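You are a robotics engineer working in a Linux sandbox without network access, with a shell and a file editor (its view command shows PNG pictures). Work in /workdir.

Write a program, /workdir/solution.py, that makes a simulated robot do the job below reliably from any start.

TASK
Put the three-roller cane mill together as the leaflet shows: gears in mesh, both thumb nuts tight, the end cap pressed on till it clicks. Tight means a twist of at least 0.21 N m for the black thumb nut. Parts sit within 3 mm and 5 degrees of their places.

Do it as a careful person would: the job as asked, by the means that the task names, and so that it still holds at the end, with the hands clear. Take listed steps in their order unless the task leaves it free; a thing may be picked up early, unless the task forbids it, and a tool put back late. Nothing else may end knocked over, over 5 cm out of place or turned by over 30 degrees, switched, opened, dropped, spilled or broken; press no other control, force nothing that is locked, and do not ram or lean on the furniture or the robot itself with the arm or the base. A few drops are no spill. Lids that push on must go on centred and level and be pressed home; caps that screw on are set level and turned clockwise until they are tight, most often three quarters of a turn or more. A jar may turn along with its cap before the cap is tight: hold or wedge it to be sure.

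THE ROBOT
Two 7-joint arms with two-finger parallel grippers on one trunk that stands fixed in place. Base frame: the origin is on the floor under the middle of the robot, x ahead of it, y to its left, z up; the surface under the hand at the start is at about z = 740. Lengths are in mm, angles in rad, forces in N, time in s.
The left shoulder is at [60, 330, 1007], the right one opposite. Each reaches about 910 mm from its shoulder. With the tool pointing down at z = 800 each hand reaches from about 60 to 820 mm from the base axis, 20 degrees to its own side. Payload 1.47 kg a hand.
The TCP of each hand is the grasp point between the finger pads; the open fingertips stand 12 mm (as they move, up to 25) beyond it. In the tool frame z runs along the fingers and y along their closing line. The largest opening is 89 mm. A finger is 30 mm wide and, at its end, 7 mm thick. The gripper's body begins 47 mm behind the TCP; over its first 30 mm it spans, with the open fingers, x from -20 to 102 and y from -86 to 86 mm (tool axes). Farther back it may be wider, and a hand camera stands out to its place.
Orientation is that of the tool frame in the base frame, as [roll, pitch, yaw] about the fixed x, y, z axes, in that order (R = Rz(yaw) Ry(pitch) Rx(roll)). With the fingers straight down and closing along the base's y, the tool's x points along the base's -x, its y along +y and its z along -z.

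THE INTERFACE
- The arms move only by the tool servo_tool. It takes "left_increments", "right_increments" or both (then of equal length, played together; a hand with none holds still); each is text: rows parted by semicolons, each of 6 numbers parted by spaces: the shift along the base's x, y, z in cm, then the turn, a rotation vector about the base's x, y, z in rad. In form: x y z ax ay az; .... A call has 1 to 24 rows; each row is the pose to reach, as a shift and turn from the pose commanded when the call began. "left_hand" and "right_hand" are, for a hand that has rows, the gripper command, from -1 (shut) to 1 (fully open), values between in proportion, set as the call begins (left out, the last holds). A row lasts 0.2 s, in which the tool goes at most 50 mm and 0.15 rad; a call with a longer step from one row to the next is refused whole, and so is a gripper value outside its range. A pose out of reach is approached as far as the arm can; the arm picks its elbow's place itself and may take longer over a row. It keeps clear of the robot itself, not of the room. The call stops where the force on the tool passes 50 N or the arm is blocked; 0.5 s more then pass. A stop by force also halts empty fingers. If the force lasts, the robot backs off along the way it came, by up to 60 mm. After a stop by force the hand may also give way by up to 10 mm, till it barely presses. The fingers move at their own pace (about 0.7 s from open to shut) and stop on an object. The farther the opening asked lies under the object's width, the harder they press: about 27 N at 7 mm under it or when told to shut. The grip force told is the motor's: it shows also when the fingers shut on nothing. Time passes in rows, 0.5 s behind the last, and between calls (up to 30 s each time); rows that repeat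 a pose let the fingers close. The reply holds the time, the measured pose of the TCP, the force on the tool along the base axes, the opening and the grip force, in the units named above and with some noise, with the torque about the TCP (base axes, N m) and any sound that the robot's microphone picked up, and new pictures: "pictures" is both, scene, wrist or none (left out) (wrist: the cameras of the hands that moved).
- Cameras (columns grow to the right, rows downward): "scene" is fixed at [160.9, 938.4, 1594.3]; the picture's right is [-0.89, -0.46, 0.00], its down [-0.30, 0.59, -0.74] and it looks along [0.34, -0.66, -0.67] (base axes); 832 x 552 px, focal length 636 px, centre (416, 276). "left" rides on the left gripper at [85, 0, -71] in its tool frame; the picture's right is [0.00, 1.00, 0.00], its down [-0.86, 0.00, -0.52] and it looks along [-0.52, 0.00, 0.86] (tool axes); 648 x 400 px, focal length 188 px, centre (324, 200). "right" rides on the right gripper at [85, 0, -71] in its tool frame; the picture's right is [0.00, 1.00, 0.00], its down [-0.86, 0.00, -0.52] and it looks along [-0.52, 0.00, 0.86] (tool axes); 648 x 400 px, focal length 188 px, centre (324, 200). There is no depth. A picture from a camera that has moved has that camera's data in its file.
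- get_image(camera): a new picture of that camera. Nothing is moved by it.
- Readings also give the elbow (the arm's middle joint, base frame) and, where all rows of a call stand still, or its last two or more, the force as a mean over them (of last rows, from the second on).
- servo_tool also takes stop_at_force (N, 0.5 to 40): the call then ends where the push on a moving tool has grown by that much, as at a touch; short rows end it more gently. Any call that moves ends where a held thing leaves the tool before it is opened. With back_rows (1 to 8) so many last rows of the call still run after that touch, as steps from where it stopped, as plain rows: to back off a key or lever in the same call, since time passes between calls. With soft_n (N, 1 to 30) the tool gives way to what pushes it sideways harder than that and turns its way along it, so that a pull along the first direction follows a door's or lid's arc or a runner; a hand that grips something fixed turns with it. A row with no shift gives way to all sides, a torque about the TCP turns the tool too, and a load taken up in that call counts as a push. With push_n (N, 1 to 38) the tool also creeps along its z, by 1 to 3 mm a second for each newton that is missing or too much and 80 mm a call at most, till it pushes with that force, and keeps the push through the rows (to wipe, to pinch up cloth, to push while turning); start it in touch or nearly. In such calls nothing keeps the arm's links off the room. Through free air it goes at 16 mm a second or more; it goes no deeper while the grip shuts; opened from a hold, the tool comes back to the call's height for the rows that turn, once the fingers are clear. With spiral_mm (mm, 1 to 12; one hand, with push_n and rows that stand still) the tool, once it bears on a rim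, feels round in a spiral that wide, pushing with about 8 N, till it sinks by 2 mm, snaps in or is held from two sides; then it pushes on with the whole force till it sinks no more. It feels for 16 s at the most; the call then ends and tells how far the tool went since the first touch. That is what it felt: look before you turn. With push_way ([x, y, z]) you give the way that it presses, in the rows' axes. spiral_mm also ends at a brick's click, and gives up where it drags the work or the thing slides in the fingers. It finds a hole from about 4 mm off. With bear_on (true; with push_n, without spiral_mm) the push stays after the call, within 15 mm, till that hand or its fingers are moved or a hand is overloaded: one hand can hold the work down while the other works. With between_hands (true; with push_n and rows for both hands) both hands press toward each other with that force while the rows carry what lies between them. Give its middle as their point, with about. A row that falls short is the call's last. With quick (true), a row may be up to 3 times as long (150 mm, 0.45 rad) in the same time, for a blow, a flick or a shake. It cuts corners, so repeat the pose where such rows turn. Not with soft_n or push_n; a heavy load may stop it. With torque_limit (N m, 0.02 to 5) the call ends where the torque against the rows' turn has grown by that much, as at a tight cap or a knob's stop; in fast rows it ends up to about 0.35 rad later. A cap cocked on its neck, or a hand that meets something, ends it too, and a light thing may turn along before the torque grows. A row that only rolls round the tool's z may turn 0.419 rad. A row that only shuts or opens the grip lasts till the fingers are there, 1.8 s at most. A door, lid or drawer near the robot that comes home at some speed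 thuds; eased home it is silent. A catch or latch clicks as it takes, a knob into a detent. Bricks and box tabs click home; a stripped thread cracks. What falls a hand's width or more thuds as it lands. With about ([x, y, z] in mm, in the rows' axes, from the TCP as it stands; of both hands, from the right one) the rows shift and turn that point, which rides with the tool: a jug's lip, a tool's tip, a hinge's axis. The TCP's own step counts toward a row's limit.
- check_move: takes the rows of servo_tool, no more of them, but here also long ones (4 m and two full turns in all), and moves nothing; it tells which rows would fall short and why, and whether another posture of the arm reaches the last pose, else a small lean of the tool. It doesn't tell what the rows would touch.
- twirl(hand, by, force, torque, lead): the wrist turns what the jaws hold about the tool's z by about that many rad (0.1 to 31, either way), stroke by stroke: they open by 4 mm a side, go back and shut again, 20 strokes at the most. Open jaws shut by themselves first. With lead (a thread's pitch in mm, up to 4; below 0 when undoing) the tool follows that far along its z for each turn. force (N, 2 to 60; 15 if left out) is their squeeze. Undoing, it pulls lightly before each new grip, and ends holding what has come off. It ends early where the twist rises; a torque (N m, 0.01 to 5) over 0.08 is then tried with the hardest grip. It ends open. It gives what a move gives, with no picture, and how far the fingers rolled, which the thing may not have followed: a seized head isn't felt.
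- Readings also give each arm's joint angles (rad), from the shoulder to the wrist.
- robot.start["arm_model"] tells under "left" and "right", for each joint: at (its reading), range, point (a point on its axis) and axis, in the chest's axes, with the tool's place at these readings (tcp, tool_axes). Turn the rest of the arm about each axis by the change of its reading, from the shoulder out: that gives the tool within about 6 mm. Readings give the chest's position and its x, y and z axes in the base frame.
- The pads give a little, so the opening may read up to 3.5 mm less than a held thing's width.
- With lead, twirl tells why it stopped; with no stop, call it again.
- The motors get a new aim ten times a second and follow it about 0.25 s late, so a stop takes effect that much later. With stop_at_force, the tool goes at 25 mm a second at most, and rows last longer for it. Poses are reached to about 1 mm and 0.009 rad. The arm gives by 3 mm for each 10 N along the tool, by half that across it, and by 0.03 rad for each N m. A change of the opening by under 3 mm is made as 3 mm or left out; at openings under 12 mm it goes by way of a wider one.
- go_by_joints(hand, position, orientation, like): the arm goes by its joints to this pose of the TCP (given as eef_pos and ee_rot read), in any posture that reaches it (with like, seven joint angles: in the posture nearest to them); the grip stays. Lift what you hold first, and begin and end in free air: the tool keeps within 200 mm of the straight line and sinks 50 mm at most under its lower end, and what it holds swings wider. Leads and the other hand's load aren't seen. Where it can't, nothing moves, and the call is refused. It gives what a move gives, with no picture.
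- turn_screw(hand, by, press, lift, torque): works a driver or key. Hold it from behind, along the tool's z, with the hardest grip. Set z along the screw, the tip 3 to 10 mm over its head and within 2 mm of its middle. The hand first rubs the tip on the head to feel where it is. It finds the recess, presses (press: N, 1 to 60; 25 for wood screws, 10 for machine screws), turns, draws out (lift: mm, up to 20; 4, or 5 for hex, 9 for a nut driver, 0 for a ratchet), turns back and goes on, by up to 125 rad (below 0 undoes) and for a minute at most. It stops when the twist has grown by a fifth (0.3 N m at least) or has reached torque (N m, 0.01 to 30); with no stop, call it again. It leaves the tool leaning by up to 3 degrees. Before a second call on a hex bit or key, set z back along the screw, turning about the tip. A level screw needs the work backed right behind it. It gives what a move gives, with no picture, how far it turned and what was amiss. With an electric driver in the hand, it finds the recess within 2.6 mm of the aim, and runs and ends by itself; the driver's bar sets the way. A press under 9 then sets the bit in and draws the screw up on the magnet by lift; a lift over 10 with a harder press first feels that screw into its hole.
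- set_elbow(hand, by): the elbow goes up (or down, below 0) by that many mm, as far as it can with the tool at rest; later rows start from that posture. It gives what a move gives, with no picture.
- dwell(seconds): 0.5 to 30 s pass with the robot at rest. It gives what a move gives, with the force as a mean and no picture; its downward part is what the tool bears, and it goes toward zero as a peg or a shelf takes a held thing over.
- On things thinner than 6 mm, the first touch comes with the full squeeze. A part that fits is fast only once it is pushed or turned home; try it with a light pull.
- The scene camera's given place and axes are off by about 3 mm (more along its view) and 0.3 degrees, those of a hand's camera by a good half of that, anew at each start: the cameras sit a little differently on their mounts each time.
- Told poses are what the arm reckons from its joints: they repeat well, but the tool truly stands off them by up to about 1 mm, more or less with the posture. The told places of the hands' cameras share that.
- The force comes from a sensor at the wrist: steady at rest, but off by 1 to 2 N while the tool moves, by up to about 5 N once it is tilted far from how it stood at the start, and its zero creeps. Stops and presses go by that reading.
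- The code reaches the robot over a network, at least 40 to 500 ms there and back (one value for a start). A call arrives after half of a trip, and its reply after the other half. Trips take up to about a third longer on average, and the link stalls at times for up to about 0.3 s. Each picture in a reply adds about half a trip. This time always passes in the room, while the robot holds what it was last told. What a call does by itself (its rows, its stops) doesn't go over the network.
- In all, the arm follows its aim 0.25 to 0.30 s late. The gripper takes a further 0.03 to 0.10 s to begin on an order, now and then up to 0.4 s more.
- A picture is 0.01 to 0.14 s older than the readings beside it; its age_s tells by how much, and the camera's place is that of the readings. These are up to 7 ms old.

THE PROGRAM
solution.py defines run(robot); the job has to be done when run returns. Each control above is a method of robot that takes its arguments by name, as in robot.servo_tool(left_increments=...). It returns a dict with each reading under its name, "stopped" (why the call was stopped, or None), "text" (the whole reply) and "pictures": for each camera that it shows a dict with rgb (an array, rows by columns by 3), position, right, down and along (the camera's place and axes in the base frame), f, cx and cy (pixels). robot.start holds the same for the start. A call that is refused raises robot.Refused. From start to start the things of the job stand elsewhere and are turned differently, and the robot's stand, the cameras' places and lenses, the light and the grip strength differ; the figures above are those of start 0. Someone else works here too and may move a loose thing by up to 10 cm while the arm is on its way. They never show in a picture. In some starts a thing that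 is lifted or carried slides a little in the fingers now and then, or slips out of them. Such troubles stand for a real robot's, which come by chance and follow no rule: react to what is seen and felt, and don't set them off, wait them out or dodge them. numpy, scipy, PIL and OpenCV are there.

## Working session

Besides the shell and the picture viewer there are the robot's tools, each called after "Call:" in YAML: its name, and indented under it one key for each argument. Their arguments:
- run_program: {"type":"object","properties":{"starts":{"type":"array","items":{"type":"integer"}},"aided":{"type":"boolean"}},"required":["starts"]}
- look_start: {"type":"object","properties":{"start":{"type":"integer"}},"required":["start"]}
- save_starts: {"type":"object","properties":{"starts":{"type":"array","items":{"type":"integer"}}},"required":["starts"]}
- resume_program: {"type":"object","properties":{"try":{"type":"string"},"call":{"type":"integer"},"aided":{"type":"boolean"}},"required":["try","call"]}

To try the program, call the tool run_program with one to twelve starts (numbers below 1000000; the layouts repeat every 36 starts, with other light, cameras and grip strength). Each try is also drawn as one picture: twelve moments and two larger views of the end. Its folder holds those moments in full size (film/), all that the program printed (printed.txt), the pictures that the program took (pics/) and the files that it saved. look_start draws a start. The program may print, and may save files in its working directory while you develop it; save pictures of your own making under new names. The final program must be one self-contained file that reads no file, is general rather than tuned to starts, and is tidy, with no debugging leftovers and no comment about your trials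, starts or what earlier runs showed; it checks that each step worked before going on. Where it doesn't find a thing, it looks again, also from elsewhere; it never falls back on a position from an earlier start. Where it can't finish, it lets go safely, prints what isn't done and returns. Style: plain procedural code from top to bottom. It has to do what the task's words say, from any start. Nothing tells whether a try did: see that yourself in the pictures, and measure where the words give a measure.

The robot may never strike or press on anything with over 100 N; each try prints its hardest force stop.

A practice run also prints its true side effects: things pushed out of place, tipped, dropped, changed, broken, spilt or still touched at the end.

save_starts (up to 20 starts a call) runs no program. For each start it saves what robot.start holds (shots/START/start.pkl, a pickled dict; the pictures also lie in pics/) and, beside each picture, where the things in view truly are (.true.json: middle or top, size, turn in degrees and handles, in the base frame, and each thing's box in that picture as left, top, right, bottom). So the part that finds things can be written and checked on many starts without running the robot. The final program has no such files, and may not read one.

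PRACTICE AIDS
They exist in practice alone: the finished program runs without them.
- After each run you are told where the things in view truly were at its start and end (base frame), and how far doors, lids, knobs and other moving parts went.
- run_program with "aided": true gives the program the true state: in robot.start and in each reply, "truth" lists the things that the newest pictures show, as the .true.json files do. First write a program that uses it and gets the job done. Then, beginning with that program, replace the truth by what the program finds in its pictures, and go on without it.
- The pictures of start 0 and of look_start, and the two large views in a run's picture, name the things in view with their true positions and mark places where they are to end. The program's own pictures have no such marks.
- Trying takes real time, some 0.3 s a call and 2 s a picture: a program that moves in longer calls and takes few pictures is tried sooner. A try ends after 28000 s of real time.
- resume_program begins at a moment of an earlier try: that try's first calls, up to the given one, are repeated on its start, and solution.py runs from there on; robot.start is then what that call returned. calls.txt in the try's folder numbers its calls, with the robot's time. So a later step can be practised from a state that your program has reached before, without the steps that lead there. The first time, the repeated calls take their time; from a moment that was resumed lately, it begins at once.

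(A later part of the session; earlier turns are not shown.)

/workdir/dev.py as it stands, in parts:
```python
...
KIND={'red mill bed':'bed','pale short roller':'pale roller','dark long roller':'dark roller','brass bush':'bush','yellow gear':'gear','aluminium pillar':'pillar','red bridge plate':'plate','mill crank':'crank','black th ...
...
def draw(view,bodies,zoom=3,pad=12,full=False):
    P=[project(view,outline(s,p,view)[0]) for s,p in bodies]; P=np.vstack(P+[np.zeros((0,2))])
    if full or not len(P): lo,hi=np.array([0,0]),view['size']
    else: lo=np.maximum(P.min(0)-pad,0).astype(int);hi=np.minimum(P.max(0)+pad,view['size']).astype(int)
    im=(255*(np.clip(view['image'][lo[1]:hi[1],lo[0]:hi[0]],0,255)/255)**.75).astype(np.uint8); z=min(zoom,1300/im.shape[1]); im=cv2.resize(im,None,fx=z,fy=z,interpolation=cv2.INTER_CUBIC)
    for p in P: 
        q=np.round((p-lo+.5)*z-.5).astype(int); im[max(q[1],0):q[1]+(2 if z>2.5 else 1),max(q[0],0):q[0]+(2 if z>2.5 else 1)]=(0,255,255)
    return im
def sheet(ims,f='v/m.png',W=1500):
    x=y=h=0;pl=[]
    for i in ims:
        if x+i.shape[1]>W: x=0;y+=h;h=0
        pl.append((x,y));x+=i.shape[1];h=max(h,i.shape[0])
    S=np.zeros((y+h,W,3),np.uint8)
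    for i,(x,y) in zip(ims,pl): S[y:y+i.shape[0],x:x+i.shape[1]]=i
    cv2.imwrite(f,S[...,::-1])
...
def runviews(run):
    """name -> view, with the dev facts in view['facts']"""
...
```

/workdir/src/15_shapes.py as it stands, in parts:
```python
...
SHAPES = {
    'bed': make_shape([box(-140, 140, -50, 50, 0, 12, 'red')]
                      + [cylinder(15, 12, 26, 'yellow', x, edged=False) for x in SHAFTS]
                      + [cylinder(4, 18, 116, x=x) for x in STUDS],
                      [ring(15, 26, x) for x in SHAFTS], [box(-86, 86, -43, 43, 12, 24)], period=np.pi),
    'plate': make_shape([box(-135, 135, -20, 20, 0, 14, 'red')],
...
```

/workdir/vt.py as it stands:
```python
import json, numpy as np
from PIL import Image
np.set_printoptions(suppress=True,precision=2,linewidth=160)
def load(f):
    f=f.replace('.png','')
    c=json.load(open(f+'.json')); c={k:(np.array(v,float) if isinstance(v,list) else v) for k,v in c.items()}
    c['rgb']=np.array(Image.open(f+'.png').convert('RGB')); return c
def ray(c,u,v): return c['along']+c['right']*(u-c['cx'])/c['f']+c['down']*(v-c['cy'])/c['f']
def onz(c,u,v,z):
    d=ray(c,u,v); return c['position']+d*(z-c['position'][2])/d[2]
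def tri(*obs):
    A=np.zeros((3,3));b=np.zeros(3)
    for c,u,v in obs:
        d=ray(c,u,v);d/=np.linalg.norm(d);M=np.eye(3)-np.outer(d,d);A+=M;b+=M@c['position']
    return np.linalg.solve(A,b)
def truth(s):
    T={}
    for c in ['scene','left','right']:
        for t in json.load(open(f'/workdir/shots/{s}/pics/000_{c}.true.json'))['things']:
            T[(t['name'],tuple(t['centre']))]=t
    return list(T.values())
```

```bash
cd /workdir; cat src/80_job.py; cat dev.py resume.py lg sub.py tfind.py
```

```text
# ---------------------------------------------------------------- handling parts

def nearest(poses, pose):
    return max(poses, key=lambda other: np.trace(other[:3, :3].T @ pose[:3, :3]))


def locate(thing, views, reach, swing):
    """Fits a loose thing in close views; the last of them has to show it."""
    shape, others = SHAPES[thing['kind']], bodies(thing)
    pose = settle(shape, thing['pose'], views, others, reach, swing)
    note('view', len(views), thing['kind'], pose, (pose - thing['pose'])[:3, 3], 'like', likeness(shape, pose, views[-1:], others), colour_match(shape, pose, views[-1:], others))  #DEV
    dev_draw('pick', views[-1], [(shape, pose)])  #DEV
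    if likeness(shape, pose, views[-1:], others) < 0.6 * LEAST_LIKENESS[thing['kind']]:
        raise RuntimeError('the %s is not where it was' % thing['kind'])
    thing['pose'] = pose


def pick(hand, hold, thing, x):
    """Looks closely at a thing and takes it up."""
    shape = SHAPES[thing['kind']]
    grasp = best_pick(hand, hold, thing)[1] @ inv(hold['grip'])
    top = apply(thing['pose'], shape['cloud'])[:, 2].max()
    target = np.r_[grasp[:2, 3] if thing['kind'] == 'crank' else apply(thing['pose'], shape['middle'])[:2], top]
    views = [look_from_above(hand, grasp[:3, :3], target, 140, hold['width'] + SPARE_OPENING)]
    locate(thing, views, 9, 0.15)
    review(views[0])
    hold = choose_hold(thing, x, [hand])[2]
    if hold is None:
        raise RuntimeError('the %s hand finds no hold on the %s' % (hand, thing['kind']))
    thing['pose'] = best_pick(hand, hold, thing)[1]
    grasp = thing['pose'] @ inv(hold['grip'])
    rise = min(50, top + 12 - apply(grasp, hand_cloud(hold['width']))[:, 2].min())
    move_in(hand, shifted(grasp, UP * rise), hold['width'] + SPARE_OPENING)
    views.append(look(hand))
    locate(thing, views, 0, 0)
    thing['pose'] = nearest(alike(thing['pose'], shape['period']), grasp @ hold['grip'])
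    grasp = thing['pose'] @ inv(hold['grip'])
    if follow(hand, [shifted(grasp, UP * rise)] + [grasp], 4, stop_at_force=6):
        hold['failed'] = hold.get('failed', 0) + 2
        raise RuntimeError('the fingers met something beside the %s' % thing['kind'])
    follow(hand, [grasp] * 2, opening=hold['width'] - 9)
    if abs(gap(hand) - hold['width']) > 4:
        follow(hand, [grasp] * 2, opening=hold['width'] + SPARE_OPENING)
        raise RuntimeError('the fingers missed the %s' % thing['kind'])
    grip = inv(tool(hand)) @ thing['pose']
    grip[1, 3] = hold['grip'][1, 3]
    forget(thing)
    ARMS[hand]['held'] = dict(hold, kind=thing['kind'], grip=grip)
    if follow(hand, [shifted(tool(hand), UP * 12)], 6) or not holding(hand):
        raise RuntimeError('the %s slipped out of the fingers' % thing['kind'])


def move_in(hand, goal, opening=None):
    """Goes to a pose close to things: straight if that is clear, else over them."""
    points, start = laden_cloud(hand), tool(hand)
    shift, turn = (goal - start)[:3, 3], rot_vector(goal[:3, :3] @ start[:3, :3].T)
    if norm(turn) < 0.9 and norm(shift) < 250 and (opening is None or abs(opening - gap(hand)) < 4):
        for via in (frame(start[:3, 3] + shift * [1, 1, 0.5], goal[:3, :3]), frame(start[:3, 3] + shift * [1, 1, 0], goal[:3, :3])):
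            path = [frame(start[:3, 3] + (via - start)[:3, 3] * k, rot(turn * k) @ start[:3, :3]) for k in np.linspace(0, 1, 12)]
            if clearance(points, path, grown(height_map(), 8)).min() > 5 and spare_reach(hand, via) > 0:
                if follow(hand, [via, via, goal, goal], 30) or not arrived(hand, goal):
                    raise RuntimeError('the %s arm was stopped on its way' % hand)
                return
    travel(hand, goal, opening)


def let_go(hand, **facts):
    """Opens the fingers and draws them up. Returns the thing that was held."""
    held = ARMS[hand]['held']
    thing = dict(kind=held['kind'], pose=tool(hand) @ held['grip'], **facts)
    follow(hand, [tool(hand)] * 2, opening=held['width'] + SPARE_OPENING)
    ARMS[hand]['held'] = None
    THINGS.append(thing)
    follow(hand, [raised(hand, tool(hand), tool(hand)[2, 3] + 50)], 20)
    return thing


def set_down(hand):
    """Stands the held part on a clear spot of the table."""
    held = ARMS[hand]['held']
    _, spot = best_spot(hand, held, held['kind'], height_map())
    if spot is None:
        raise RuntimeError('there is no room to stand the %s' % held['kind'])
    travel(hand, shifted(spot @ inv(held['grip']), UP * 40))
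    fit_held(hand, [look(hand)])
    goal = spot @ inv(held['grip'])
    follow(hand, [shifted(goal, UP * 6)], 20)
    follow(hand, [shifted(goal, -UP * 3)], 1.0, stop_at_force=3)
    let_go(hand)


# ---------------------------------------------------------------- fitting parts

def carry_to(hand, pose, step=5.0, **options):
    """Moves the held part to a pose."""
    held = ARMS[hand]['held']
    follow(hand, [pose @ inv(held['grip'])], step, **options)
    if not holding(hand):
        raise RuntimeError('the %s slipped out of the fingers' % held['kind'])


def aim(hand, kind, x):
    """Brings the held part over its seat, measuring both. Returns the seat."""
    held, keyed = ARMS[hand]['held'], kind in ('gear', 'crank')
    seat, views = best_seat(hand, held, kind, x, height_map())[1], []
    mate = mate_height(seat)
    for height in (45, 15, 4):
        start = on_square(seat) if keyed else seat
        over = shifted(start, UP * (mate + height - start[2, 3]))
        if height == 45:
            turn = (start @ inv(held['grip']))[:3, :3]
            for aside in (70, -70) if kind == 'plate' else (0,):
                views.append(look_from_above(hand, turn, np.r_[seat[:2, 3], mate] + aside * turn[:, 1], 100))
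        elif height == 15:
            move_in(hand, over @ inv(held['grip']))
            views.append(look(hand))
        else:
            carry_to(hand, over)
            return seat
        fit_mill(views)
        fit_held(hand, views)
        seat = nearest(seats_for(kind, x), seat)
        if keyed or kind == 'cap':
            seat = shifted(seat, fit_square(roller_under(seat), views))


def miss(hand, pose):
    """How far the held part is from a pose."""
    return (tool(hand) @ ARMS[hand]['held']['grip'] - pose)[:3, 3]


def push(hand, force, rows=4, **options):
    follow(hand, [tool(hand)] * rows, push_n=force, push_way=[0, 0, -1], **options)


def feel_in(hand, goal, turns=(0, 0, 0)):
    """Lowers the held part to a pose. Where it sticks it is pushed, then feels round, then takes the next turn."""
    for turn in turns:
        pose = goal @ frame(turn=UP * turn)
        if turn:
            carry_to(hand, shifted(pose, UP * (miss(hand, pose)[2] + 4)), stop_at_force=12)
        carry_to(hand, shifted(pose, -UP * 3), 2.0, stop_at_force=5)
        note('LOWER', ARMS[hand]['held']['kind'], miss(hand, pose))  #DEV
        for options in ({}, dict(spiral_mm=4)):
            stuck = miss(hand, pose)[2]
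            if stuck > 3:
                push(hand, 9, **options)
                note('SPIRAL' if options else 'PUSH', miss(hand, pose))  #DEV
                if 3 < miss(hand, pose)[2] < stuck - 1.5:
                    pose = shifted(pose, miss(hand, pose) * [1, 1, 0])
                    carry_to(hand, shifted(pose, -UP * 3), 2.0, stop_at_force=5)
        if miss(hand, pose)[2] < 3:
            return shifted(pose, miss(hand, pose) * [1, 1, 0])
    raise RuntimeError('the %s does not go in' % ARMS[hand]['held']['kind'])


def key_on(hand, seat):
    """Slips a gear or the crank onto its square, turns it to where it belongs and lowers it.

    It is turned a little too far and back, which leaves the square in the middle of its play.
    """
    start = on_square(seat)
    at = feel_in(hand, start, (0, 0.12, -0.12, 0.25, -0.25, 0.45, -0.45, 0.7))
    seat = shifted(seat, (at - start)[:3, 3])
    above = shifted(seat, UP * min(miss(hand, seat)[2] + 3, (start - seat)[2, 3]))
    beyond = np.clip(wrap(yaw_of(seat) - yaw_of(at)), -0.06, 0.06)
    for pose in (above @ frame(turn=UP * beyond), above):
        carry_to(hand, pose, torque_limit=0.5)
    feel_in(hand, seat, (0, 0.1, -0.1, 0.2, -0.2))


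def holds_fast(hand):
    """Whether the held part withstands a light pull."""
    before = tool(hand)
    follow(hand, [shifted(before, UP * 12)], 1.0, stop_at_force=10)
    note('PULL', (tool(hand) - before)[:3, 3], NOW['reading'][hand + '_force'])  #DEV
    return (tool(hand) - before)[2, 3] < 3


def press_on(hand, seat):
    """Presses the cap onto its pin till it clicks."""
    for force in (16, 24, 32):
        carry_to(hand, seat, 1.5, stop_at_force=4)
        note('CAP touch', miss(hand, seat))  #DEV
        if miss(hand, seat)[2] > 4.5:
            push(hand, 9, spiral_mm=4)
            note('CAP spiral', miss(hand, seat))  #DEV
        clicked = 'heard' in NOW['reading']
        if miss(hand, seat)[2] < 4.5:
            seat = shifted(seat, miss(hand, seat) * [1, 1, 0])
            push(hand, force, 10)
            note('CAP push', miss(hand, seat))  #DEV
            clicked = clicked or 'heard' in NOW['reading']
        push(hand, 4)
        if holds_fast(hand):
            return
    raise RuntimeError('the cap does not click on')


def screw_on(hand, seat):
    """Starts a thumb nut on its stud, which shows by a pull, and turns it tight."""
    axes = tool(hand)[:3, :3] * [[1], [1], [0]]
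    for offset in ((0, 0), (-1.7, 0), (1.7, 0), (0, 1.7), (0, -1.7), (-3.4, 0), (3.4, 0)):
        aimed = shifted(seat, axes[:, :2] @ offset)
        carry_to(hand, shifted(aimed, UP * 12))
        carry_to(hand, aimed, 1.0, stop_at_force=4)
        start, axis = tool(hand), seat[:3, 3] + miss(hand, seat)
        note('NUT touch', miss(hand, seat))  #DEV
        follow(hand, [turned(start, -UP * a, axis) for a in np.linspace(0.1, FIRST_TURN, 15)], push_n=5, torque_limit=0.3)
        note('NUT turned', miss(hand, seat), NOW['reading'][hand + '_force'])  #DEV
        if holds_fast(hand):
            break
    else:
        raise RuntimeError('the nut does not take its thread')
    push(hand, 2)
    for _ in range(5):
        act('twirl', hand=hand, by=25, force=15, torque=0.3, lead=1.1)
        note('TWIRL', tool(hand), miss(hand, seat), gap(hand), NOW['reading']['stopped'], extra_text())  #DEV
        if NOW['reading']['stopped']:
            break


FITTERS = {'nut': screw_on, 'gear': key_on, 'crank': key_on, 'cap': press_on}


def fetch(kind, x):
    """Gets a part into a hand that can fit it, standing it elsewhere first if need be. Returns the hand."""
    for _ in range(3):
        plans = [(*choose_hold(thing, x), thing) for thing in loose() if thing['kind'] == kind]
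        cost, hand, hold, thing = min(plans, key=lambda plan: plan[0], default=(np.inf, None, None, None))
        if cost == np.inf:
            raise RuntimeError('no %s is found that a hand can take' % kind)
        note('STEP', kind, x, 'cost', cost, hand, hold['cost'], thing['pose'])  #DEV
        park(other(hand))
        pick(hand, hold, thing, x)
        if best_seat(hand, ARMS[hand]['held'], kind, x, height_map())[0] < np.inf:
            return hand
        set_down(hand)
    raise RuntimeError('no hand gets the %s to its place' % kind)


def do_step(kind, x):
    if kind == 'gear':
        hand, seat = builder(), seats_for(kind, x)[0]
        park(other(hand))
        views = [look_from_above(hand, hand_turn(outward(hand, seat[:3, 3])), seat[:3, 3], 130)]
        fit_mill(views)
        fit_square(roller_under(seat), views)
    hand = fetch(kind, x)
    seat = aim(hand, kind, x)
    FITTERS.get(kind, feel_in)(hand, seat)
    thing = let_go(hand, seat=inv(the_bed()['pose']) @ seat)
    if kind == 'gear':
        roller_under(seat)['seat'][:3, :3] = thing['seat'][:3, :3]
    move_mill(the_bed()['pose'])
    view = look(hand)
    fit_seated(thing, view)


def recover():
    """Gets the hands free and clear after a mishap."""
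    for hand in HANDS:
        if not holding(hand):
            ARMS[hand]['held'] = None
        if tool(hand)[2, 3] < 980:
            follow(hand, [raised(hand, tool(hand), tool(hand)[2, 3] + 60)], 10)
        if holding(hand):
            set_down(hand)


def assemble():
    for kind, x in STEPS[:NOW.get('upto', 99)]:
        if not any(t['kind'] == kind and 'seat' in t and abs(t['seat'][0, 3] - x) < 9 for t in THINGS):
            for attempt in range(4):
                try:
                    dev_state()  #DEV
                    if attempt:
                        survey(LOOKOUTS[(attempt - 1) % 2])
                    do_step(kind, x)
                    break
                except RuntimeError as trouble:
                    note('TROUBLE', trouble)  #DEV
                    print(trouble)
                    recover()
            else:
                return
    dev_state()  #DEV
    for hand in HANDS:
        park(hand)


def run(robot):
    NOW.update(robot=robot, reading=robot.start)
    for hand in HANDS:
        learn_arm(hand, robot.start)
        calibrate(hand, robot.start)
    survey(LOOKOUTS[0], [make_view(robot.start['pictures'][hand], hand, gap(hand)) for hand in HANDS])
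    NOW['table'], bed = table_extent(), the_bed()
    bed['pose'] = nearest(alike(bed['pose'], np.pi), upright(0, 0, 0, -np.pi / 2))
    assemble()
# offline harness: loads the program's sources
import os
os.environ['OMP_NUM_THREADS']=os.environ['OPENBLAS_NUM_THREADS']='1'
import glob,pickle,json,time,sys
from vt import load,truth
for _f in sorted(glob.glob('/workdir/src/*.py')): exec(compile(open(_f).read(),_f,'exec'))
np.set_printoptions(suppress=True,precision=2,linewidth=170)
KIND={'red mill bed':'bed','pale short roller':'pale roller','dark long roller':'dark roller','brass bush':'bush','yellow gear':'gear','aluminium pillar':'pillar','red bridge plate':'plate','mill crank':'crank','black thumb nut':'nut','green end cap':'cap','wooden rest block':'block'}
def setup(s):
    st=pickle.load(open(f'/workdir/shots/{s}/start.pkl','rb'))
    for h in HANDS: ARMS[h]={}; calibrate(h,st)
    return st
def pview(f,op=88.8):
    return make_view(load(f),'left' if 'left' in f.split('/')[-1] else 'right',op)
def draw(view,bodies,zoom=3,pad=12,full=False):
    P=[project(view,outline(s,p,view)[0]) for s,p in bodies]; P=np.vstack(P+[np.zeros((0,2))])
    if full or not len(P): lo,hi=np.array([0,0]),view['size']
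    else: lo=np.maximum(P.min(0)-pad,0).astype(int);hi=np.minimum(P.max(0)+pad,view['size']).astype(int)
    im=(255*(np.clip(view['image'][lo[1]:hi[1],lo[0]:hi[0]],0,255)/255)**.75).astype(np.uint8); z=min(zoom,1300/im.shape[1]); im=cv2.resize(im,None,fx=z,fy=z,interpolation=cv2.INTER_CUBIC)
    for p in P: 
        q=np.round((p-lo+.5)*z-.5).astype(int); im[max(q[1],0):q[1]+(2 if z>2.5 else 1),max(q[0],0):q[0]+(2 if z>2.5 else 1)]=(0,255,255)
    return im
def sheet(ims,f='v/m.png',W=1500):
    x=y=h=0;pl=[]
    for i in ims:
        if x+i.shape[1]>W: x=0;y+=h;h=0
        pl.append((x,y));x+=i.shape[1];h=max(h,i.shape[0])
    S=np.zeros((y+h,W,3),np.uint8)
    for i,(x,y) in zip(ims,pl): S[y:y+i.shape[0],x:x+i.shape[1]]=i
    cv2.imwrite(f,S[...,::-1])
def ortho(view,z=TABLE,res=1.5,x=(150,1000),y=(-450,900)):
    X,Y=np.meshgrid(np.arange(*x,res),np.arange(*y,res),indexing='ij')
    return sample(view['image'],project(view,np.dstack([X,Y,X*0+z])))
def true_things(s,T=None):
    out=[]
    for t in (T or truth(s)):
        k=KIND[t['name']]; c=np.array(t['centre'],float); y=np.radians(t['yaw'])
        if k=='crank': p=upright(*c,y)@frame(turn=(0,np.radians(t['tilt']),0))@frame((-58,0,-31))
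        elif t['tilt']>45: p=None
        else: p=upright(c[0],c[1],t['foot_top_z'][0],y)
        out.append(dict(kind=k,pose=p,centre=c,yaw=y,tilt=t['tilt']))
    return out
def runviews(run):
    """name -> view, with the dev facts in view['facts']"""
    d=glob.glob(f'/workdir/runs/{run}*')[0] if not os.path.isdir(f'/workdir/runs/{run}') else f'/workdir/runs/{run}'
    facts=[]
    with open(d+'/views.pkl','rb') as f:
        while True:
            try: facts.append(pickle.load(f))
            except EOFError: break
    pics=[p for p in sorted(glob.glob(d+'/pics/*.png'),key=lambda p:int(p.split('/')[-1].split('_')[0])) if '/000_' not in p and 'scene' not in p]
    out={}
    for a,p in zip(facts,pics[len(pics)-len(facts):]):
        h=a['hand']; ARMS.setdefault(h,{}).update({'mount':a['mount'],'mount error':a['error']})
        v=make_view(load(p),h,a['opening']); v['name']=a['name']; v['facts']=a; v['file']=p
        if a['held']: v['hand'].append((SHAPES[a['held']['kind']],v['tool']@a['held']['grip']))
        out[int(a['name'].split('_')[0])]=v
    return out
def crop(v,box,z=4,g=.6):
    im=cv2.imread(v['file'])[...,::-1][box[1]:box[3],box[0]:box[2]]
    return cv2.resize((255*(im/255)**g).astype(np.uint8),None,fx=z,fy=z,interpolation=cv2.INTER_CUBIC)
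def samp(lines,counts=None):
    if counts is None: counts=[max(2,int(norm(np.diff(l,axis=0),axis=1).sum()/1.0)) for l in lines]
    P,W=zip(*[along_lines([l],norm(np.diff(l,axis=0),axis=1).sum()/n) for l,n in zip(lines,counts)])
    return np.vstack(P),np.vstack(W),counts
def gfit2(build,par,sig,items,rng=(4,3,3,2,2,1.5,1.5,1),zoom=4,show=True):
    """items: (views,pose,psig[,others]); build(D,k)->(solids,lines)"""
    names=list(par); n=len(names)
    x0=np.r_[[par[k] for k in names],np.zeros(6*len(items))]
    s=np.r_[[sig.get(k,sig['*']) for k in names],np.concatenate([i[2] for i in items])]+1e-6; x=x0.copy()
    def geo(x,k,v,counts=None):
        D=dict(zip(names,x[:n])); so,ex=build(D,k); p=x[n+6*k:n+6*k+6]; T=items[k][1]@frame(p[:3],p[3:])
        if 'cam' in v:
            e=np.array([D.get(v['cam']+a,0)+D.get('c'+a,0) for a in ('x','y','z','rx','ry','rz')])
            T=v['pose']@inv(frame(e[:3],np.radians(e[3:])))@v['back']@T
        eye=apply(inv(T),v['eye']); L=[l for q in so if q['edged'] for l in solid_lines(q,eye)]+ex
        P,W,counts=samp(L,counts); return apply(T,P),W@T[:3,:3].T,counts,so,T
    for r in rng:
        A=[];b=[];ww=[];keep=[]
        for k,it in enumerate(items):
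          for v in it[0]:
            P,W,counts,so,T=geo(x,k,v); uv=project(v,P); N=normals(v,P,W)
            ok=~hidden(P,v['eye'],[(dict(solids=so,middle=np.zeros(3),radius=400),T)],-.2)&in_picture(v,uv,6)&~hidden(P,v['eye'],v['hand'][:it[4] if len(it)>4 else 1]+(it[3] if len(it)>3 else []),1)
            d,w=edge_offsets(v,uv,N,r); w=w*ok
            J=np.zeros((len(P),len(x)))
            for j in list(range(n))+list(range(n+6*k,n+6*k+6)):
                if s[j]>1e-5:
                    xx=x.copy(); e=s[j]*.01; xx[j]+=e; J[:,j]=((project(v,geo(xx,k,v,counts)[0])-uv)*N).sum(1)/e
            m=w>0; A.append(J[m]);b.append(d[m]);ww.append(w[m]); keep.append((v,uv[ok],w[ok]))
        A=np.vstack(A);b=np.concatenate(b);w=np.concatenate(ww)/4
        H=A.T@(A*w[:,None])+np.diag(1/s**2); x=x+np.linalg.solve(H,A.T@(w*b)+(x0-x)/s**2)
    sd=np.sqrt(np.diag(inv(H)))
    print(' '.join(f'{k}={x[j]:.2f}({sd[j]:.2f})' for j,k in enumerate(names)),'rms',np.sqrt((w*b*b).sum()/w.sum()).round(2))
    if show:
        for k in range(len(items)): print('  ',k,x[n+6*k:n+6*k+3].round(2),np.degrees(x[n+6*k+3:n+6*k+6]).round(2))
    ims=[]
    for v,uv,w in keep:
        if not len(uv): continue
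        lo=np.maximum(uv.min(0)-10,0).astype(int);hi=np.minimum(uv.max(0)+10,v['size']).astype(int)
        z=min(zoom,740/(hi-lo)[0]); im=crop(v,(*lo,*hi),z,.7)
        for p,q in zip(uv[::2],w[::2]): cv2.circle(im,tuple(np.round((p-lo+.5)*z-.5).astype(int)),1,(0,255,255) if q>.3 else (255,0,255),-1)
        ims.append(im)
    return ims
fmt=_fmt
if os.path.exists('/workdir/v/m.png'): os.remove('/workdir/v/m.png')
# resume.py RUN:CALL ... [extra.py]: builds a solution.py that goes on from saved states
import sys,base64,zlib,glob,os,subprocess
B=[]
for a in sys.argv[1:]:
    if ':' in a:
        r,c=a.split(':'); B.append(base64.b64encode(zlib.compress(open(f'runs/{r}/state_{int(c):03d}.pkl','rb').read())).decode())
t=f'''
def restore(robot):
    import base64, zlib
    S = [_pickle.loads(zlib.decompress(base64.b64decode(b))) for b in {B!r}]
    eye = {{h: np.array(robot.start['pictures'][h]['position']) for h in robot.start.get('pictures', {{}}) if h in HANDS}}
    def off(s):
        if 'left_eef_pos' in robot.start: return sum(norm(np.array(s[3][h + '_eef_pos']) - robot.start[h + '_eef_pos']) for h in HANDS)
        return sum(norm((tool_pose(s[3], h) @ s[1][h]['mount'])[:3, 3] - eye[h]) for h in eye)
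    k = int(np.argmin([off(s) for s in S])); a, b, c, r = S[k][:4]
    THINGS[:] = a; ARMS.update(b); NOW.update(robot=robot, reading=r, calls=c, mode=k); NOW['table'] = table_extent(); NOW.update(S[k][4] if len(S[k]) > 4 else {{}})
    for t in fitted(): t['seat'][2, 3] = SEAT_HEIGHTS[t['kind']]
def run(robot):
    restore(robot)
    assemble()
'''
for a in sys.argv[1:]:
    if a.endswith('.py'): t+=open(a).read()
    if a.isdigit(): t+=f"NOW['upto'] = {a}\n"
open('/tmp/extra.py','w').write(t); subprocess.run(['./build.sh','dev','/tmp/extra.py'])
#!/bin/bash
# lg RUN [pattern] [width]
grep -E "${2:-.}" runs/$1*/log.txt | sed 's/stopped in row \([0-9]*\)[^:]*: the force on the tool changed[^|]*/TOUCH\1/; s/ q \[[^]]*\]//; s/  follow left/L/; s/  follow right/R/; s/, /,/g' | cut -c1-${3:-200}
def sub(f,a,b):
    import glob
    f=glob.glob(f'/workdir/src/{f}*')[0]
    s=open(f).read(); assert s.count(a)==1,(f,a,s.count(a)); open(f,'w').write(s.replace(a,b))
from dev import *
import dev
S=[int(a) for a in sys.argv[2:]]
for s in S:
    d=glob.glob(f'runs/{sys.argv[1]}_start{s}')[0]
    if os.path.exists(d+'/views.pkl'):
        F=runviews(d[5:])
    else: setup(s)
    THINGS.clear(); dev._LOG.clear(); t0=time.time()
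    V=[pview(f) for f in sorted(glob.glob(f'runs/{sys.argv[1]}_start{s}/pics/*t.png'))[:8]]
    for k in SHAPES: find(k,V)
    TT=true_things(s%36); msg=[]
    for t in THINGS:
        c=apply(t['pose'],SHAPES[t['kind']]['middle']); d=[norm((u['centre']-c)[:2]) for u in TT if u['kind']==t['kind']]
        msg.append('%s %.2f%s'%(t['kind'][:4],t['score'],'' if not d or min(d)<3 else '(%.0f!)'%min(d)))
    print(s,'%.0fs'%(time.time()-t0),' '.join(msg),'MISSING' if any(lacking(k) for k in SHAPES) else '',[k for k in SHAPES if lacking(k)])
    if len(S)==1:
        print('\n'.join(dev._LOG)); sheet([draw(v,[(SHAPES[t['kind']],t['pose']) for t in THINGS],zoom=1.15,full=True) for v in V[2:]])
```

View /workdir/start0/pics/000_scene.png

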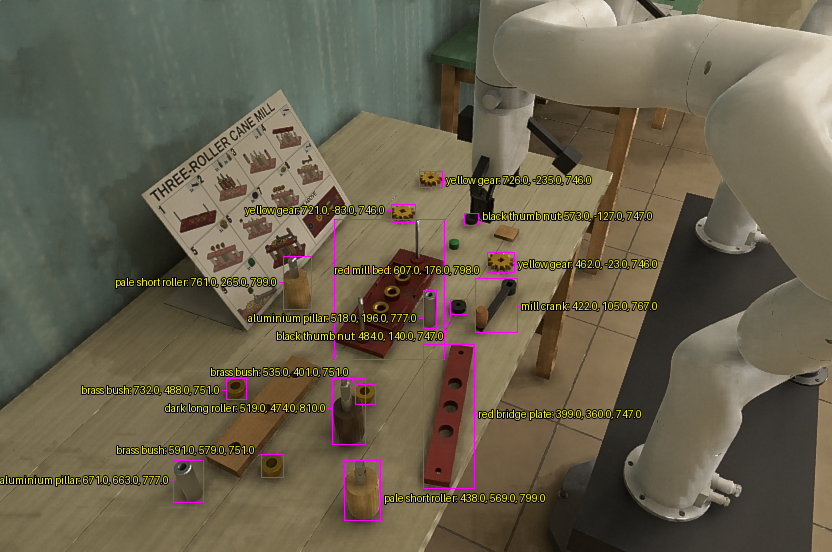

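```bash
cd /workdir; ls runs; ls runs/015_start2 | head -30; ls shots | wc -l; python - <<'E'
from dev import *
for s in range(36):
    T=truth(s)
    out=[]
    for t in T:
        k=KIND[t['name']]
        if t['tilt']>20 or k=='bed': out.append('%s(%.0f,%.0f y%.0f t%.0f)'%(k,*t['centre'][:2],t['yaw'],t['tilt']))
    print(s,len(T),' '.join(out))
E
```

```text
003_start0
004_start0
005_start0
005_start1
005_start10
005_start11
005_start2
005_start3
005_start4
005_start5
005_start6
005_start7
005_start8
005_start9
006_start20
006_start4
007_start0
007_start3
007_start5
007_start7
008_start0
008_start3
008_start5
008_start7
009_start0
010_start3
011_start0
011_start3
011_start5
011_start7
012_start3
013_start3
014_start7
015_start10
015_start11
015_start12
015_start2
015_start4
015_start6
015_start8
015_start9
calls.txt
film
film.png
fit_015_right_mill.jpg
fit_032_left_mill.jpg
fit_046_right_mill.jpg
log.txt
pics
printed.txt
solution.py
state_012.pkl
state_022.pkl
state_043.pkl
views.pkl
36
0 16 bed(607,176 y-87 t0)
1 16 bed(617,52 y-7 t0)
2 16 bed(599,206 y-92 t0) dark roller(571,470 y-89 t90)
3 16 bed(532,103 y-89 t0)
4 16 bed(593,194 y-89 t0) pale roller(520,485 y93 t90)
5 16 bed(577,124 y-80 t0)
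6 16 bed(540,250 y-90 t0) pale roller(507,562 y-89 t90)
7 16 bed(531,297 y-96 t0)
8 16 bed(537,124 y-86 t0)
9 16 bed(583,158 y-94 t0) dark roller(592,440 y-71 t87)
10 16 bed(640,256 y-107 t0) dark roller(769,556 y-85 t90) pale roller(535,567 y-89 t90)
11 16 bed(507,126 y-90 t0) pale roller(645,633 y177 t90)
12 16 bed(618,141 y-89 t0)
13 16 bed(527,230 y-92 t0)
14 16 bed(698,256 y5 t0) pale roller(786,657 y165 t90)
15 16 bed(476,287 y-90 t0)
16 16 bed(549,172 y-82 t0)
17 16 bed(568,264 y-84 t0)
18 16 bed(535,151 y91 t0)
19 16 bed(540,250 y-90 t0)
20 16 bed(547,204 y-86 t0) dark roller(729,553 y90 t90)
21 16 bed(549,242 y-90 t0)
22 16 bed(583,207 y-91 t0)
23 16 bed(543,277 y-90 t0)
24 16 bed(603,78 y-85 t0)
25 16 bed(532,228 y-91 t0)
26 16 bed(609,273 y-78 t0) dark roller(773,669 y98 t90)
27 16 bed(583,143 y-92 t0)
28 16 bed(410,179 y-90 t0)
29 16 bed(631,216 y-89 t0)
30 16 bed(530,131 y165 t0)
31 16 bed(590,250 y-90 t0) pale roller(777,729 y153 t90)
32 16 bed(529,265 y-96 t0)
33 16 bed(581,293 y-92 t0)
34 16 bed(609,279 y133 t0)
35 16 bed(589,206 y-92 t0)
```

```bash
cd /workdir; ./lg 015_start2 'find|TROUBLE|STEP|resurvey' 170 | head -24; ./lg 015_start10 'find (dark|pale|rack)|TROUBLE|STEP' 170 | head; python - <<'E'
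from dev import *
for s in (2,10):
    print(s,[(KIND[t['name']],t['centre'][:2]) for t in truth(s)])
E
```

```text
  28.2 #12 find bed [((0.72),[598.0,204.0,740.0]),((0.29),[601.0,307.0,739.0]),((0.27),[595.0,108.0,739.0]),((0.16),[398.0,46.0,740.0])]
  28.2 #12 find plate [((0.85),[402.0,39.0,739.0]),((0.5),[387.0,134.0,739.0]),((0.5),[418.0,-56.0,740.0]),((0.3),[851.0,91.0,740.0])]
  28.2 #12 find leaflet [((0.48),[816.0,167.0,744.0]),((0.29),[804.0,233.0,743.0]),((0.26),[853.0,-79.0,742.0]),((0.22),[948.0,-101.0,743.0]),((0.18),[869.0,1.0,743.0])]
  28.2 #12 find rack [((0.73),[694.0,492.0,740.0]),((0.48),[693.0,412.0,740.0]),((0.47),[695.0,572.0,740.0]),((0.16),[615.0,524.0,740.0])]
  28.2 #12 find dark roller [((0.52),[643.0,468.0,764.0]),((0.36),[552.0,467.0,763.0]),((0.15),[314.0,214.0,764.0]),((0.15),[609.0,456.0,740.0]),((0.14),[312.0,123.0,761.
  28.2 #12 find pale roller [((0.46),[426.0,456.0,740.0]),((0.44),[544.0,514.0,740.0]),((0.18),[534.0,-118.0,765.0]),((0.18),[409.0,460.0,740.0]),((0.18),[442.0,-120.0,76
  28.2 #12 find block [((0.63),[485.0,-122.0,740.0])]
  28.2 #12 find crank [((0.5),[479.0,15.0,740.0]),((0.46),[480.0,15.0,740.0]),((0.31),[507.0,131.0,738.0]),((0.27),[510.0,125.0,739.0]),((0.23),[497.0,82.0,737.0])]
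  28.2 #12 find gear [((0.59),[746.0,9.0,741.0]),((0.55),[722.0,229.0,740.0]),((0.47),[798.0,-216.0,740.0]),((0.21),[775.0,-204.0,740.0]),((0.14),[418.0,375.0,740.0])]
  28.2 #12 find bush [((0.78),[425.0,378.0,740.0]),((0.77),[529.0,436.0,740.0]),((0.77),[707.0,652.0,740.0])]
  28.2 #12 find nut [((0.81),[693.0,132.0,740.0]),((0.8),[714.0,-92.0,740.0])]
  28.2 #12 find cap [((0.81),[562.0,-329.0,740.0]),((0.11),[942.0,873.0,740.0])]
  28.2 #12 find pillar [((0.58),[390.0,266.0,740.0]),((0.55),[498.0,244.0,740.0]),((0.24),[805.0,279.0,740.0]),((0.23),[813.0,366.0,740.0]),((0.21),[809.0,255.0,740.0])]
  28.2 #12 TROUBLE no dark roller is found that a hand can take
  60.1 #22 resurvey plate 0.88
  60.1 #22 resurvey leaflet 0.63
  60.1 #22 resurvey rack 0.72
  60.1 #22 resurvey dark roller 0.54
  60.1 #22 resurvey pale roller 0.41
  60.1 #22 resurvey pale roller 0.40
  60.1 #22 resurvey block 0.65
  60.1 #22 resurvey crank 0.46
  60.1 #22 resurvey gear 0.60
  60.1 #22 resurvey gear 0.58
  28.3 #12 find rack [((0.66),[645.0,547.0,740.0]),((0.46),[647.0,467.0,740.0]),((0.42),[643.0,627.0,740.0]),((0.2),[573.0,591.0,740.0])]
  28.3 #12 find dark roller [((0.41),[696.0,550.0,765.0]),((0.36),[786.0,558.0,764.0]),((0.25),[815.0,562.0,765.0]),((0.23),[726.0,551.0,765.0]),((0.17),[269.0,238.0,740.
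  28.3 #12 find pale roller [((0.43),[595.0,569.0,764.0]),((0.42),[567.0,711.0,741.0]),((0.32),[504.0,568.0,765.0]),((0.18),[569.0,680.0,762.0]),((0.18),[558.0,694.0,740.
  28.3 #12 TROUBLE no dark roller is found that a hand can take
  60.3 #22 TROUBLE no dark roller is found that a hand can take
  97.0 #42 TROUBLE no dark roller is found that a hand can take
 120.9 #52 TROUBLE no dark roller is found that a hand can take
2 [('bed', [599.0, 206.0]), ('pale roller', [427.0, 458.0]), ('bush', [708.0, 654.0]), ('gear', [723.0, 231.0]), ('dark roller', [571.0, 470.0]), ('bush', [530.0, 437.0]), ('gear', [747.0, 9.0]), ('pale roller', [544.0, 515.0]), ('bush', [426.0, 380.0]), ('gear', [799.0, -216.0]), ('pillar', [499.0, 244.0]), ('pillar', [390.0, 267.0]), ('plate', [403.0, 40.0]), ('crank', [496.0, 73.0]), ('nut', [694.0, 133.0]), ('nut', [715.0, -91.0])]
10 [('bed', [640.0, 256.0]), ('pale roller', [566.0, 711.0]), ('bush', [661.0, 719.0]), ('gear', [658.0, -201.0]), ('dark roller', [769.0, 556.0]), ('bush', [373.0, 622.0]), ('gear', [584.0, -60.0]), ('pale roller', [535.0, 567.0]), ('bush', [529.0, 625.0]), ('gear', [673.0, -89.0]), ('pillar', [403.0, 556.0]), ('pillar', [490.0, 719.0]), ('plate', [436.0, 345.0]), ('crank', [432.0, -57.0]), ('nut', [367.0, -4.0]), ('nut', [640.0, 61.0])]
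```

```bash
cd /workdir; python - <<'E'
from dev import *
ims=[]
for s in (2,10):
    V=runviews(f'015_start{s}')
    ks=sorted(V)
    print(ks)
    st=pickle.load(open(sorted(glob.glob(f'runs/015_start{s}/state_*'))[0],'rb'))
    for k in ks[2:4]:
        ims.append(draw(V[k],[(SHAPES[t['kind']],t['pose']) for t in st[0]],zoom=1.15,full=True))
sheet(ims)
E
```

```text
[5, 8, 10, 12, 15, 18, 20, 22, 25, 27, 29, 32, 34, 36, 38, 40, 42, 46, 49, 51, 53]
[5, 8, 10, 12, 15, 18, 20, 22, 25, 27, 29, 32, 34, 36, 38, 40, 42, 45, 48, 50, 52]
```

View /workdir/v/m.png

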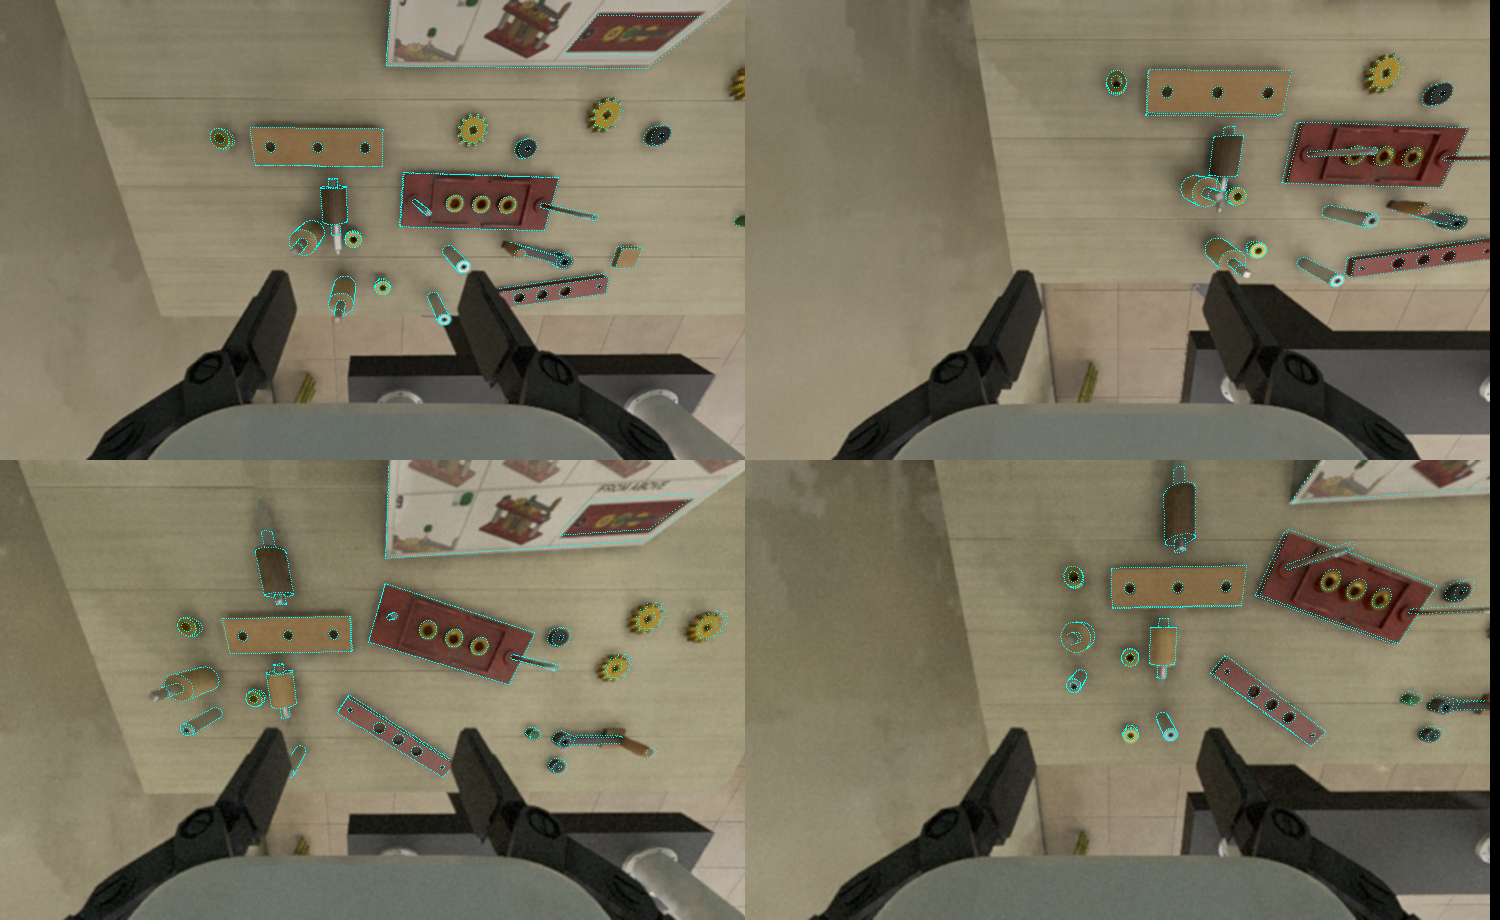

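```bash
cd /workdir; for r in 015_start6 015_start8 015_start9 015_start11 011_start5 011_start0 011_start3 011_start7 015_start4 015_start12; do echo == $r; grep -B3 -A0 "left the tool" runs/$r/log.txt | sed 's/ q \[[^]]*\]//; s/  follow left/L/; s/  follow right/R/; s/, /,/g; s/err.*op/op/' | cut -c1-190; done; tail -5 runs/015_start8/calls.txt | cut -c1-200
```

```text
== 015_start6
  80.6 #34 L 14 <485.6 628.7 844.0|-179.8 0.1 -30.0> op 30.30 0.10  
  81.8 #35 L 2 <485.4 628.7 844.3|179.9 -0.2 -30.0> op 15.60 23.70  
  83.2 #36 L 3 <485.7 628.6 856.1|180.0 -0.3 -29.9> op 15.60 23.60  
  85.0 #37 L 14 <485.7 629.3 976.0|-179.9 -0.3 -29.9> opped in row 4 (left hand): the held thing left the tool; the commanded pose is now the measured one 
--
1053.4 #335 L 7 <398.8 164.7 763.3|-179.8 0.1 -60.2> op 68.40 0.10  
1054.5 #336 L 2 <399.0 164.6 763.4|-179.9 0.1 -59.7> op 54.90 25.80  
1055.9 #337 L 3 <399.1 165.0 775.4|-179.8 0.1 -59.7> op 54.90 25.50  
1059.0 #338 L 14 <431.9 187.1 938.9|-179.9 0.1 -66.8> opped in row 7 (left hand): the held thing left the tool; the commanded pose is now the measured one heard: thud
== 015_start8
 624.1 #211 R 8 <719.4 -51.8 769.3|-180.0 -14.5 15.3> op 45.60 0.00  
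 626.0 #212 R 2 <720.6 -51.4 769.1|179.9 -14.1 14.8> op 30.90 27.50  
 627.5 #213 R 3 <720.1 -51.7 780.5|179.9 -14.0 14.8> op 30.90 27.50  
 632.4 #214 R 21 <355.9 139.3 908.1|179.9 -14.6 60.1> opped in row 18 (right hand): the held thing left the tool; the commanded pose is now the measured one heard: thud
== 015_start9
  77.5 #31 L 14 <559.8 430.4 842.9|-179.8 0.0 -15.0> op 30.40 0.10  
  78.6 #32 L 2 <559.8 430.2 842.9|-179.8 -0.1 -15.0> op 16.00 21.20  
  79.8 #33 L 3 <559.4 431.2 855.2|179.8 -0.3 -15.0> op 16.00 21.10  
  81.5 #34 L 14 <558.8 430.5 989.3|179.8 -0.4 -14.9> opped in row 4 (left hand): the held thing left the tool; the commanded pose is now the measured one 
--
 164.9 #81 L 14 <407.5 438.8 843.1|-179.8 0.0 -44.9> op 30.40 0.10  
 165.9 #82 L 2 <407.4 438.8 843.0|-179.8 0.0 -44.9> op 16.00 21.90  
 167.1 #83 L 3 <407.8 438.3 854.6|-179.8 0.0 -44.9> op 16.00 21.50  
 168.7 #84 L 12 <422.4 427.8 941.2|179.9 0.2 -47.3> opped in row 4 (left hand): the held thing left the tool; the commanded pose is now the measured one 
== 015_start11
 110.6 #52 L 3 <643.9 626.5 782.8|179.9 22.1 87.2> op 45.20 23.20  
 118.2 #54 L 29 <639.3 162.3 837.6|179.4 -66.0 75.4> op 37.20 1.80  
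 118.2 #55 TROUBLE the pale roller slipped out of the fingers
 118.9 #56 L 7 <639.6 162.8 838.9|178.8 -65.9 75.9> opped in row 1 (left hand): the held thing left the tool; the commanded pose is now the measured one 
--
 253.9 #122 L 10 <709.9 265.4 815.1|180.0 0.1 -75.0> op 37.60 0.20  
 254.9 #123 L 2 <710.4 265.3 815.5|180.0 0.0 -75.0> op 24.10 24.20  
 256.1 #124 L 3 <710.8 265.9 827.5|180.0 0.0 -75.0> op 24.10 23.60  
 258.6 #125 L 10 <580.0 121.0 955.8|-179.6 -0.1 -97.4> opped in row 8 (left hand): the held thing left the tool; the commanded pose is now the measured one heard: thud
== 011_start5
== 011_start0
== 011_start3
== 011_start7
== 015_start4
== 015_start12
250 723.8 s get_image
251 727.0 s servo_tool
252 727.4 s get_image
253 730.3 s servo_tool
254 730.7 s get_image
```

```bash
cd /workdir; grep -B2 "fell short" runs/015_start4/log.txt runs/015_start9/log.txt | sed 's/  follow left/L/; s/  follow right/R/; s/, /,/g' | cut -c10-330 | head -24; python - <<'E'
import pickle
st=pickle.load(open('shots/0/start.pkl','rb'))
print(st.keys()); 
import numpy as np
np.set_printoptions(suppress=True,precision=2)
for k,v in st['arm_model']['right'].items(): print(k,np.array(v))
E
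```

```text
start4/log.txt-1061.6 #389 R 3 <599.3 -199.5 779.9|-179.9 0.1 -59.9> err [-0.8,0.0,0.0] F [0.0,-0.3,0.2] op 22.00 18.10 q [2.6,-0.7,-2.3,1.8,-0.7,0.9,1.7]  
start4/log.txt-1065.3 #390 R 15 <396.8 123.0 820.2|-179.7 0.1 -46.2> err [17.2,-14.34,12.82] F [0.1,-0.4,0.4] op 21.50 17.60 q [3.1,-1.4,-1.5,1.7,-1.4,1.6,2.5]  
start4/log.txt:1065.3 #390 TROUBLE the right arm fell short

start9/log.txt- 197.1 #96 L 7 <350.2 529.4 1066.8|-180.0 -0.1 34.7> err [0.1,-0.6,-0.2] F [0.3,-0.1,0.2] op 6.70 0.10 q [-0.7,-0.4,0.0,2.2,0.0,1.4,-0.0]  
start9/log.txt- 209.0 #98 R 41 <346.1 398.3 856.4|178.7 -42.9 22.0> err [18.77,-10.75,25.87] F [0.6,0.7,-1.0] op 60.00 0.00 q [1.1,1.1,0.4,1.0,-1.3,1.0,1.6]  
start9/log.txt: 209.0 #98 TROUBLE the right arm fell short

start9/log.txt- 251.6 #119 L 9 <349.8 529.8 1067.1|179.9 -0.2 34.5> err [-0.3,-0.2,0.1] F [0.2,-0.3,0.1] op 6.70 0.10 q [-0.8,-0.4,0.2,2.2,0.1,1.4,-0.1]  
start9/log.txt- 261.0 #121 R 41 <362.5 392.9 874.5|179.1 -43.9 20.7> err [31.11,-17.44,29.28] F [0.8,0.9,-0.9] op 60.00 0.00 q [1.1,1.0,0.4,1.0,-1.2,1.0,1.5]  
start9/log.txt: 261.0 #121 TROUBLE the right arm fell short

start9/log.txt- 285.2 #132 L 7 <350.0 529.8 1066.9|179.8 -0.2 34.6> err [-0.1,-0.2,-0.1] F [0.1,0.2,0.2] op 6.70 0.00 q [-0.9,-0.4,0.2,2.2,0.1,1.4,-0.1]  
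start9/log.txt- 294.8 #134 R 41 <368.8 385.8 863.7|178.8 -42.6 19.4> err [40.96,-24.13,33.88] F [0.6,0.5,-1.2] op 60.00 0.10 q [1.1,1.0,0.4,1.0,-1.2,1.0,1.5]  
start9/log.txt: 294.8 #134 TROUBLE the right arm fell short
dict_keys(['stopped', 'text', 'clock', 'left_eef_pos', 'left_ee_rot', 'left_force', 'left_torque', 'left_opening', 'left_gripper_force', 'left_joint angles', 'left_elbow', 'right_eef_pos', 'right_ee_rot', 'right_force', 'right_torque', 'right_opening', 'right_gripper_force', 'right_joint angles', 'right_elbow', 'chest position', 'chest axes', 'pictures', 'arm_model'])
at [ 1.13 -0.46 -0.43  1.95 -0.19  1.61 -2.41]
range [[-3.05  3.05]
 [-2.02  2.06]
 [-3.05  3.05]
 [-0.05  3.16]
 [-3.05  3.05]
 [-1.66  3.11]
 [-3.05  3.05]]
point [[  60.  -330.     0. ]
 [  60.  -330.     0. ]
 [   3.9 -447.8  262.3]
 [  42.  -418.5  283.6]
 [ 303.7 -202.7  374.2]
 [ 303.7 -202.7  374.2]
 [ 360.3 -151.9  277.2]]
axis [[ 0.    0.    1.  ]
 [-0.9   0.43  0.  ]
 [-0.19 -0.4   0.9 ]
 [-0.66  0.73  0.18]
 [ 0.74  0.67  0.04]
 [-0.67  0.74 -0.  ]
 [ 0.    0.   -1.  ]]
slides [False False False False False False False]
tcp [ 360.4 -151.8  127.4]
tool_axes [[-1. -0. -0.]
 [-0.  1.  0.]
 [ 0.  0. -1.]]
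```

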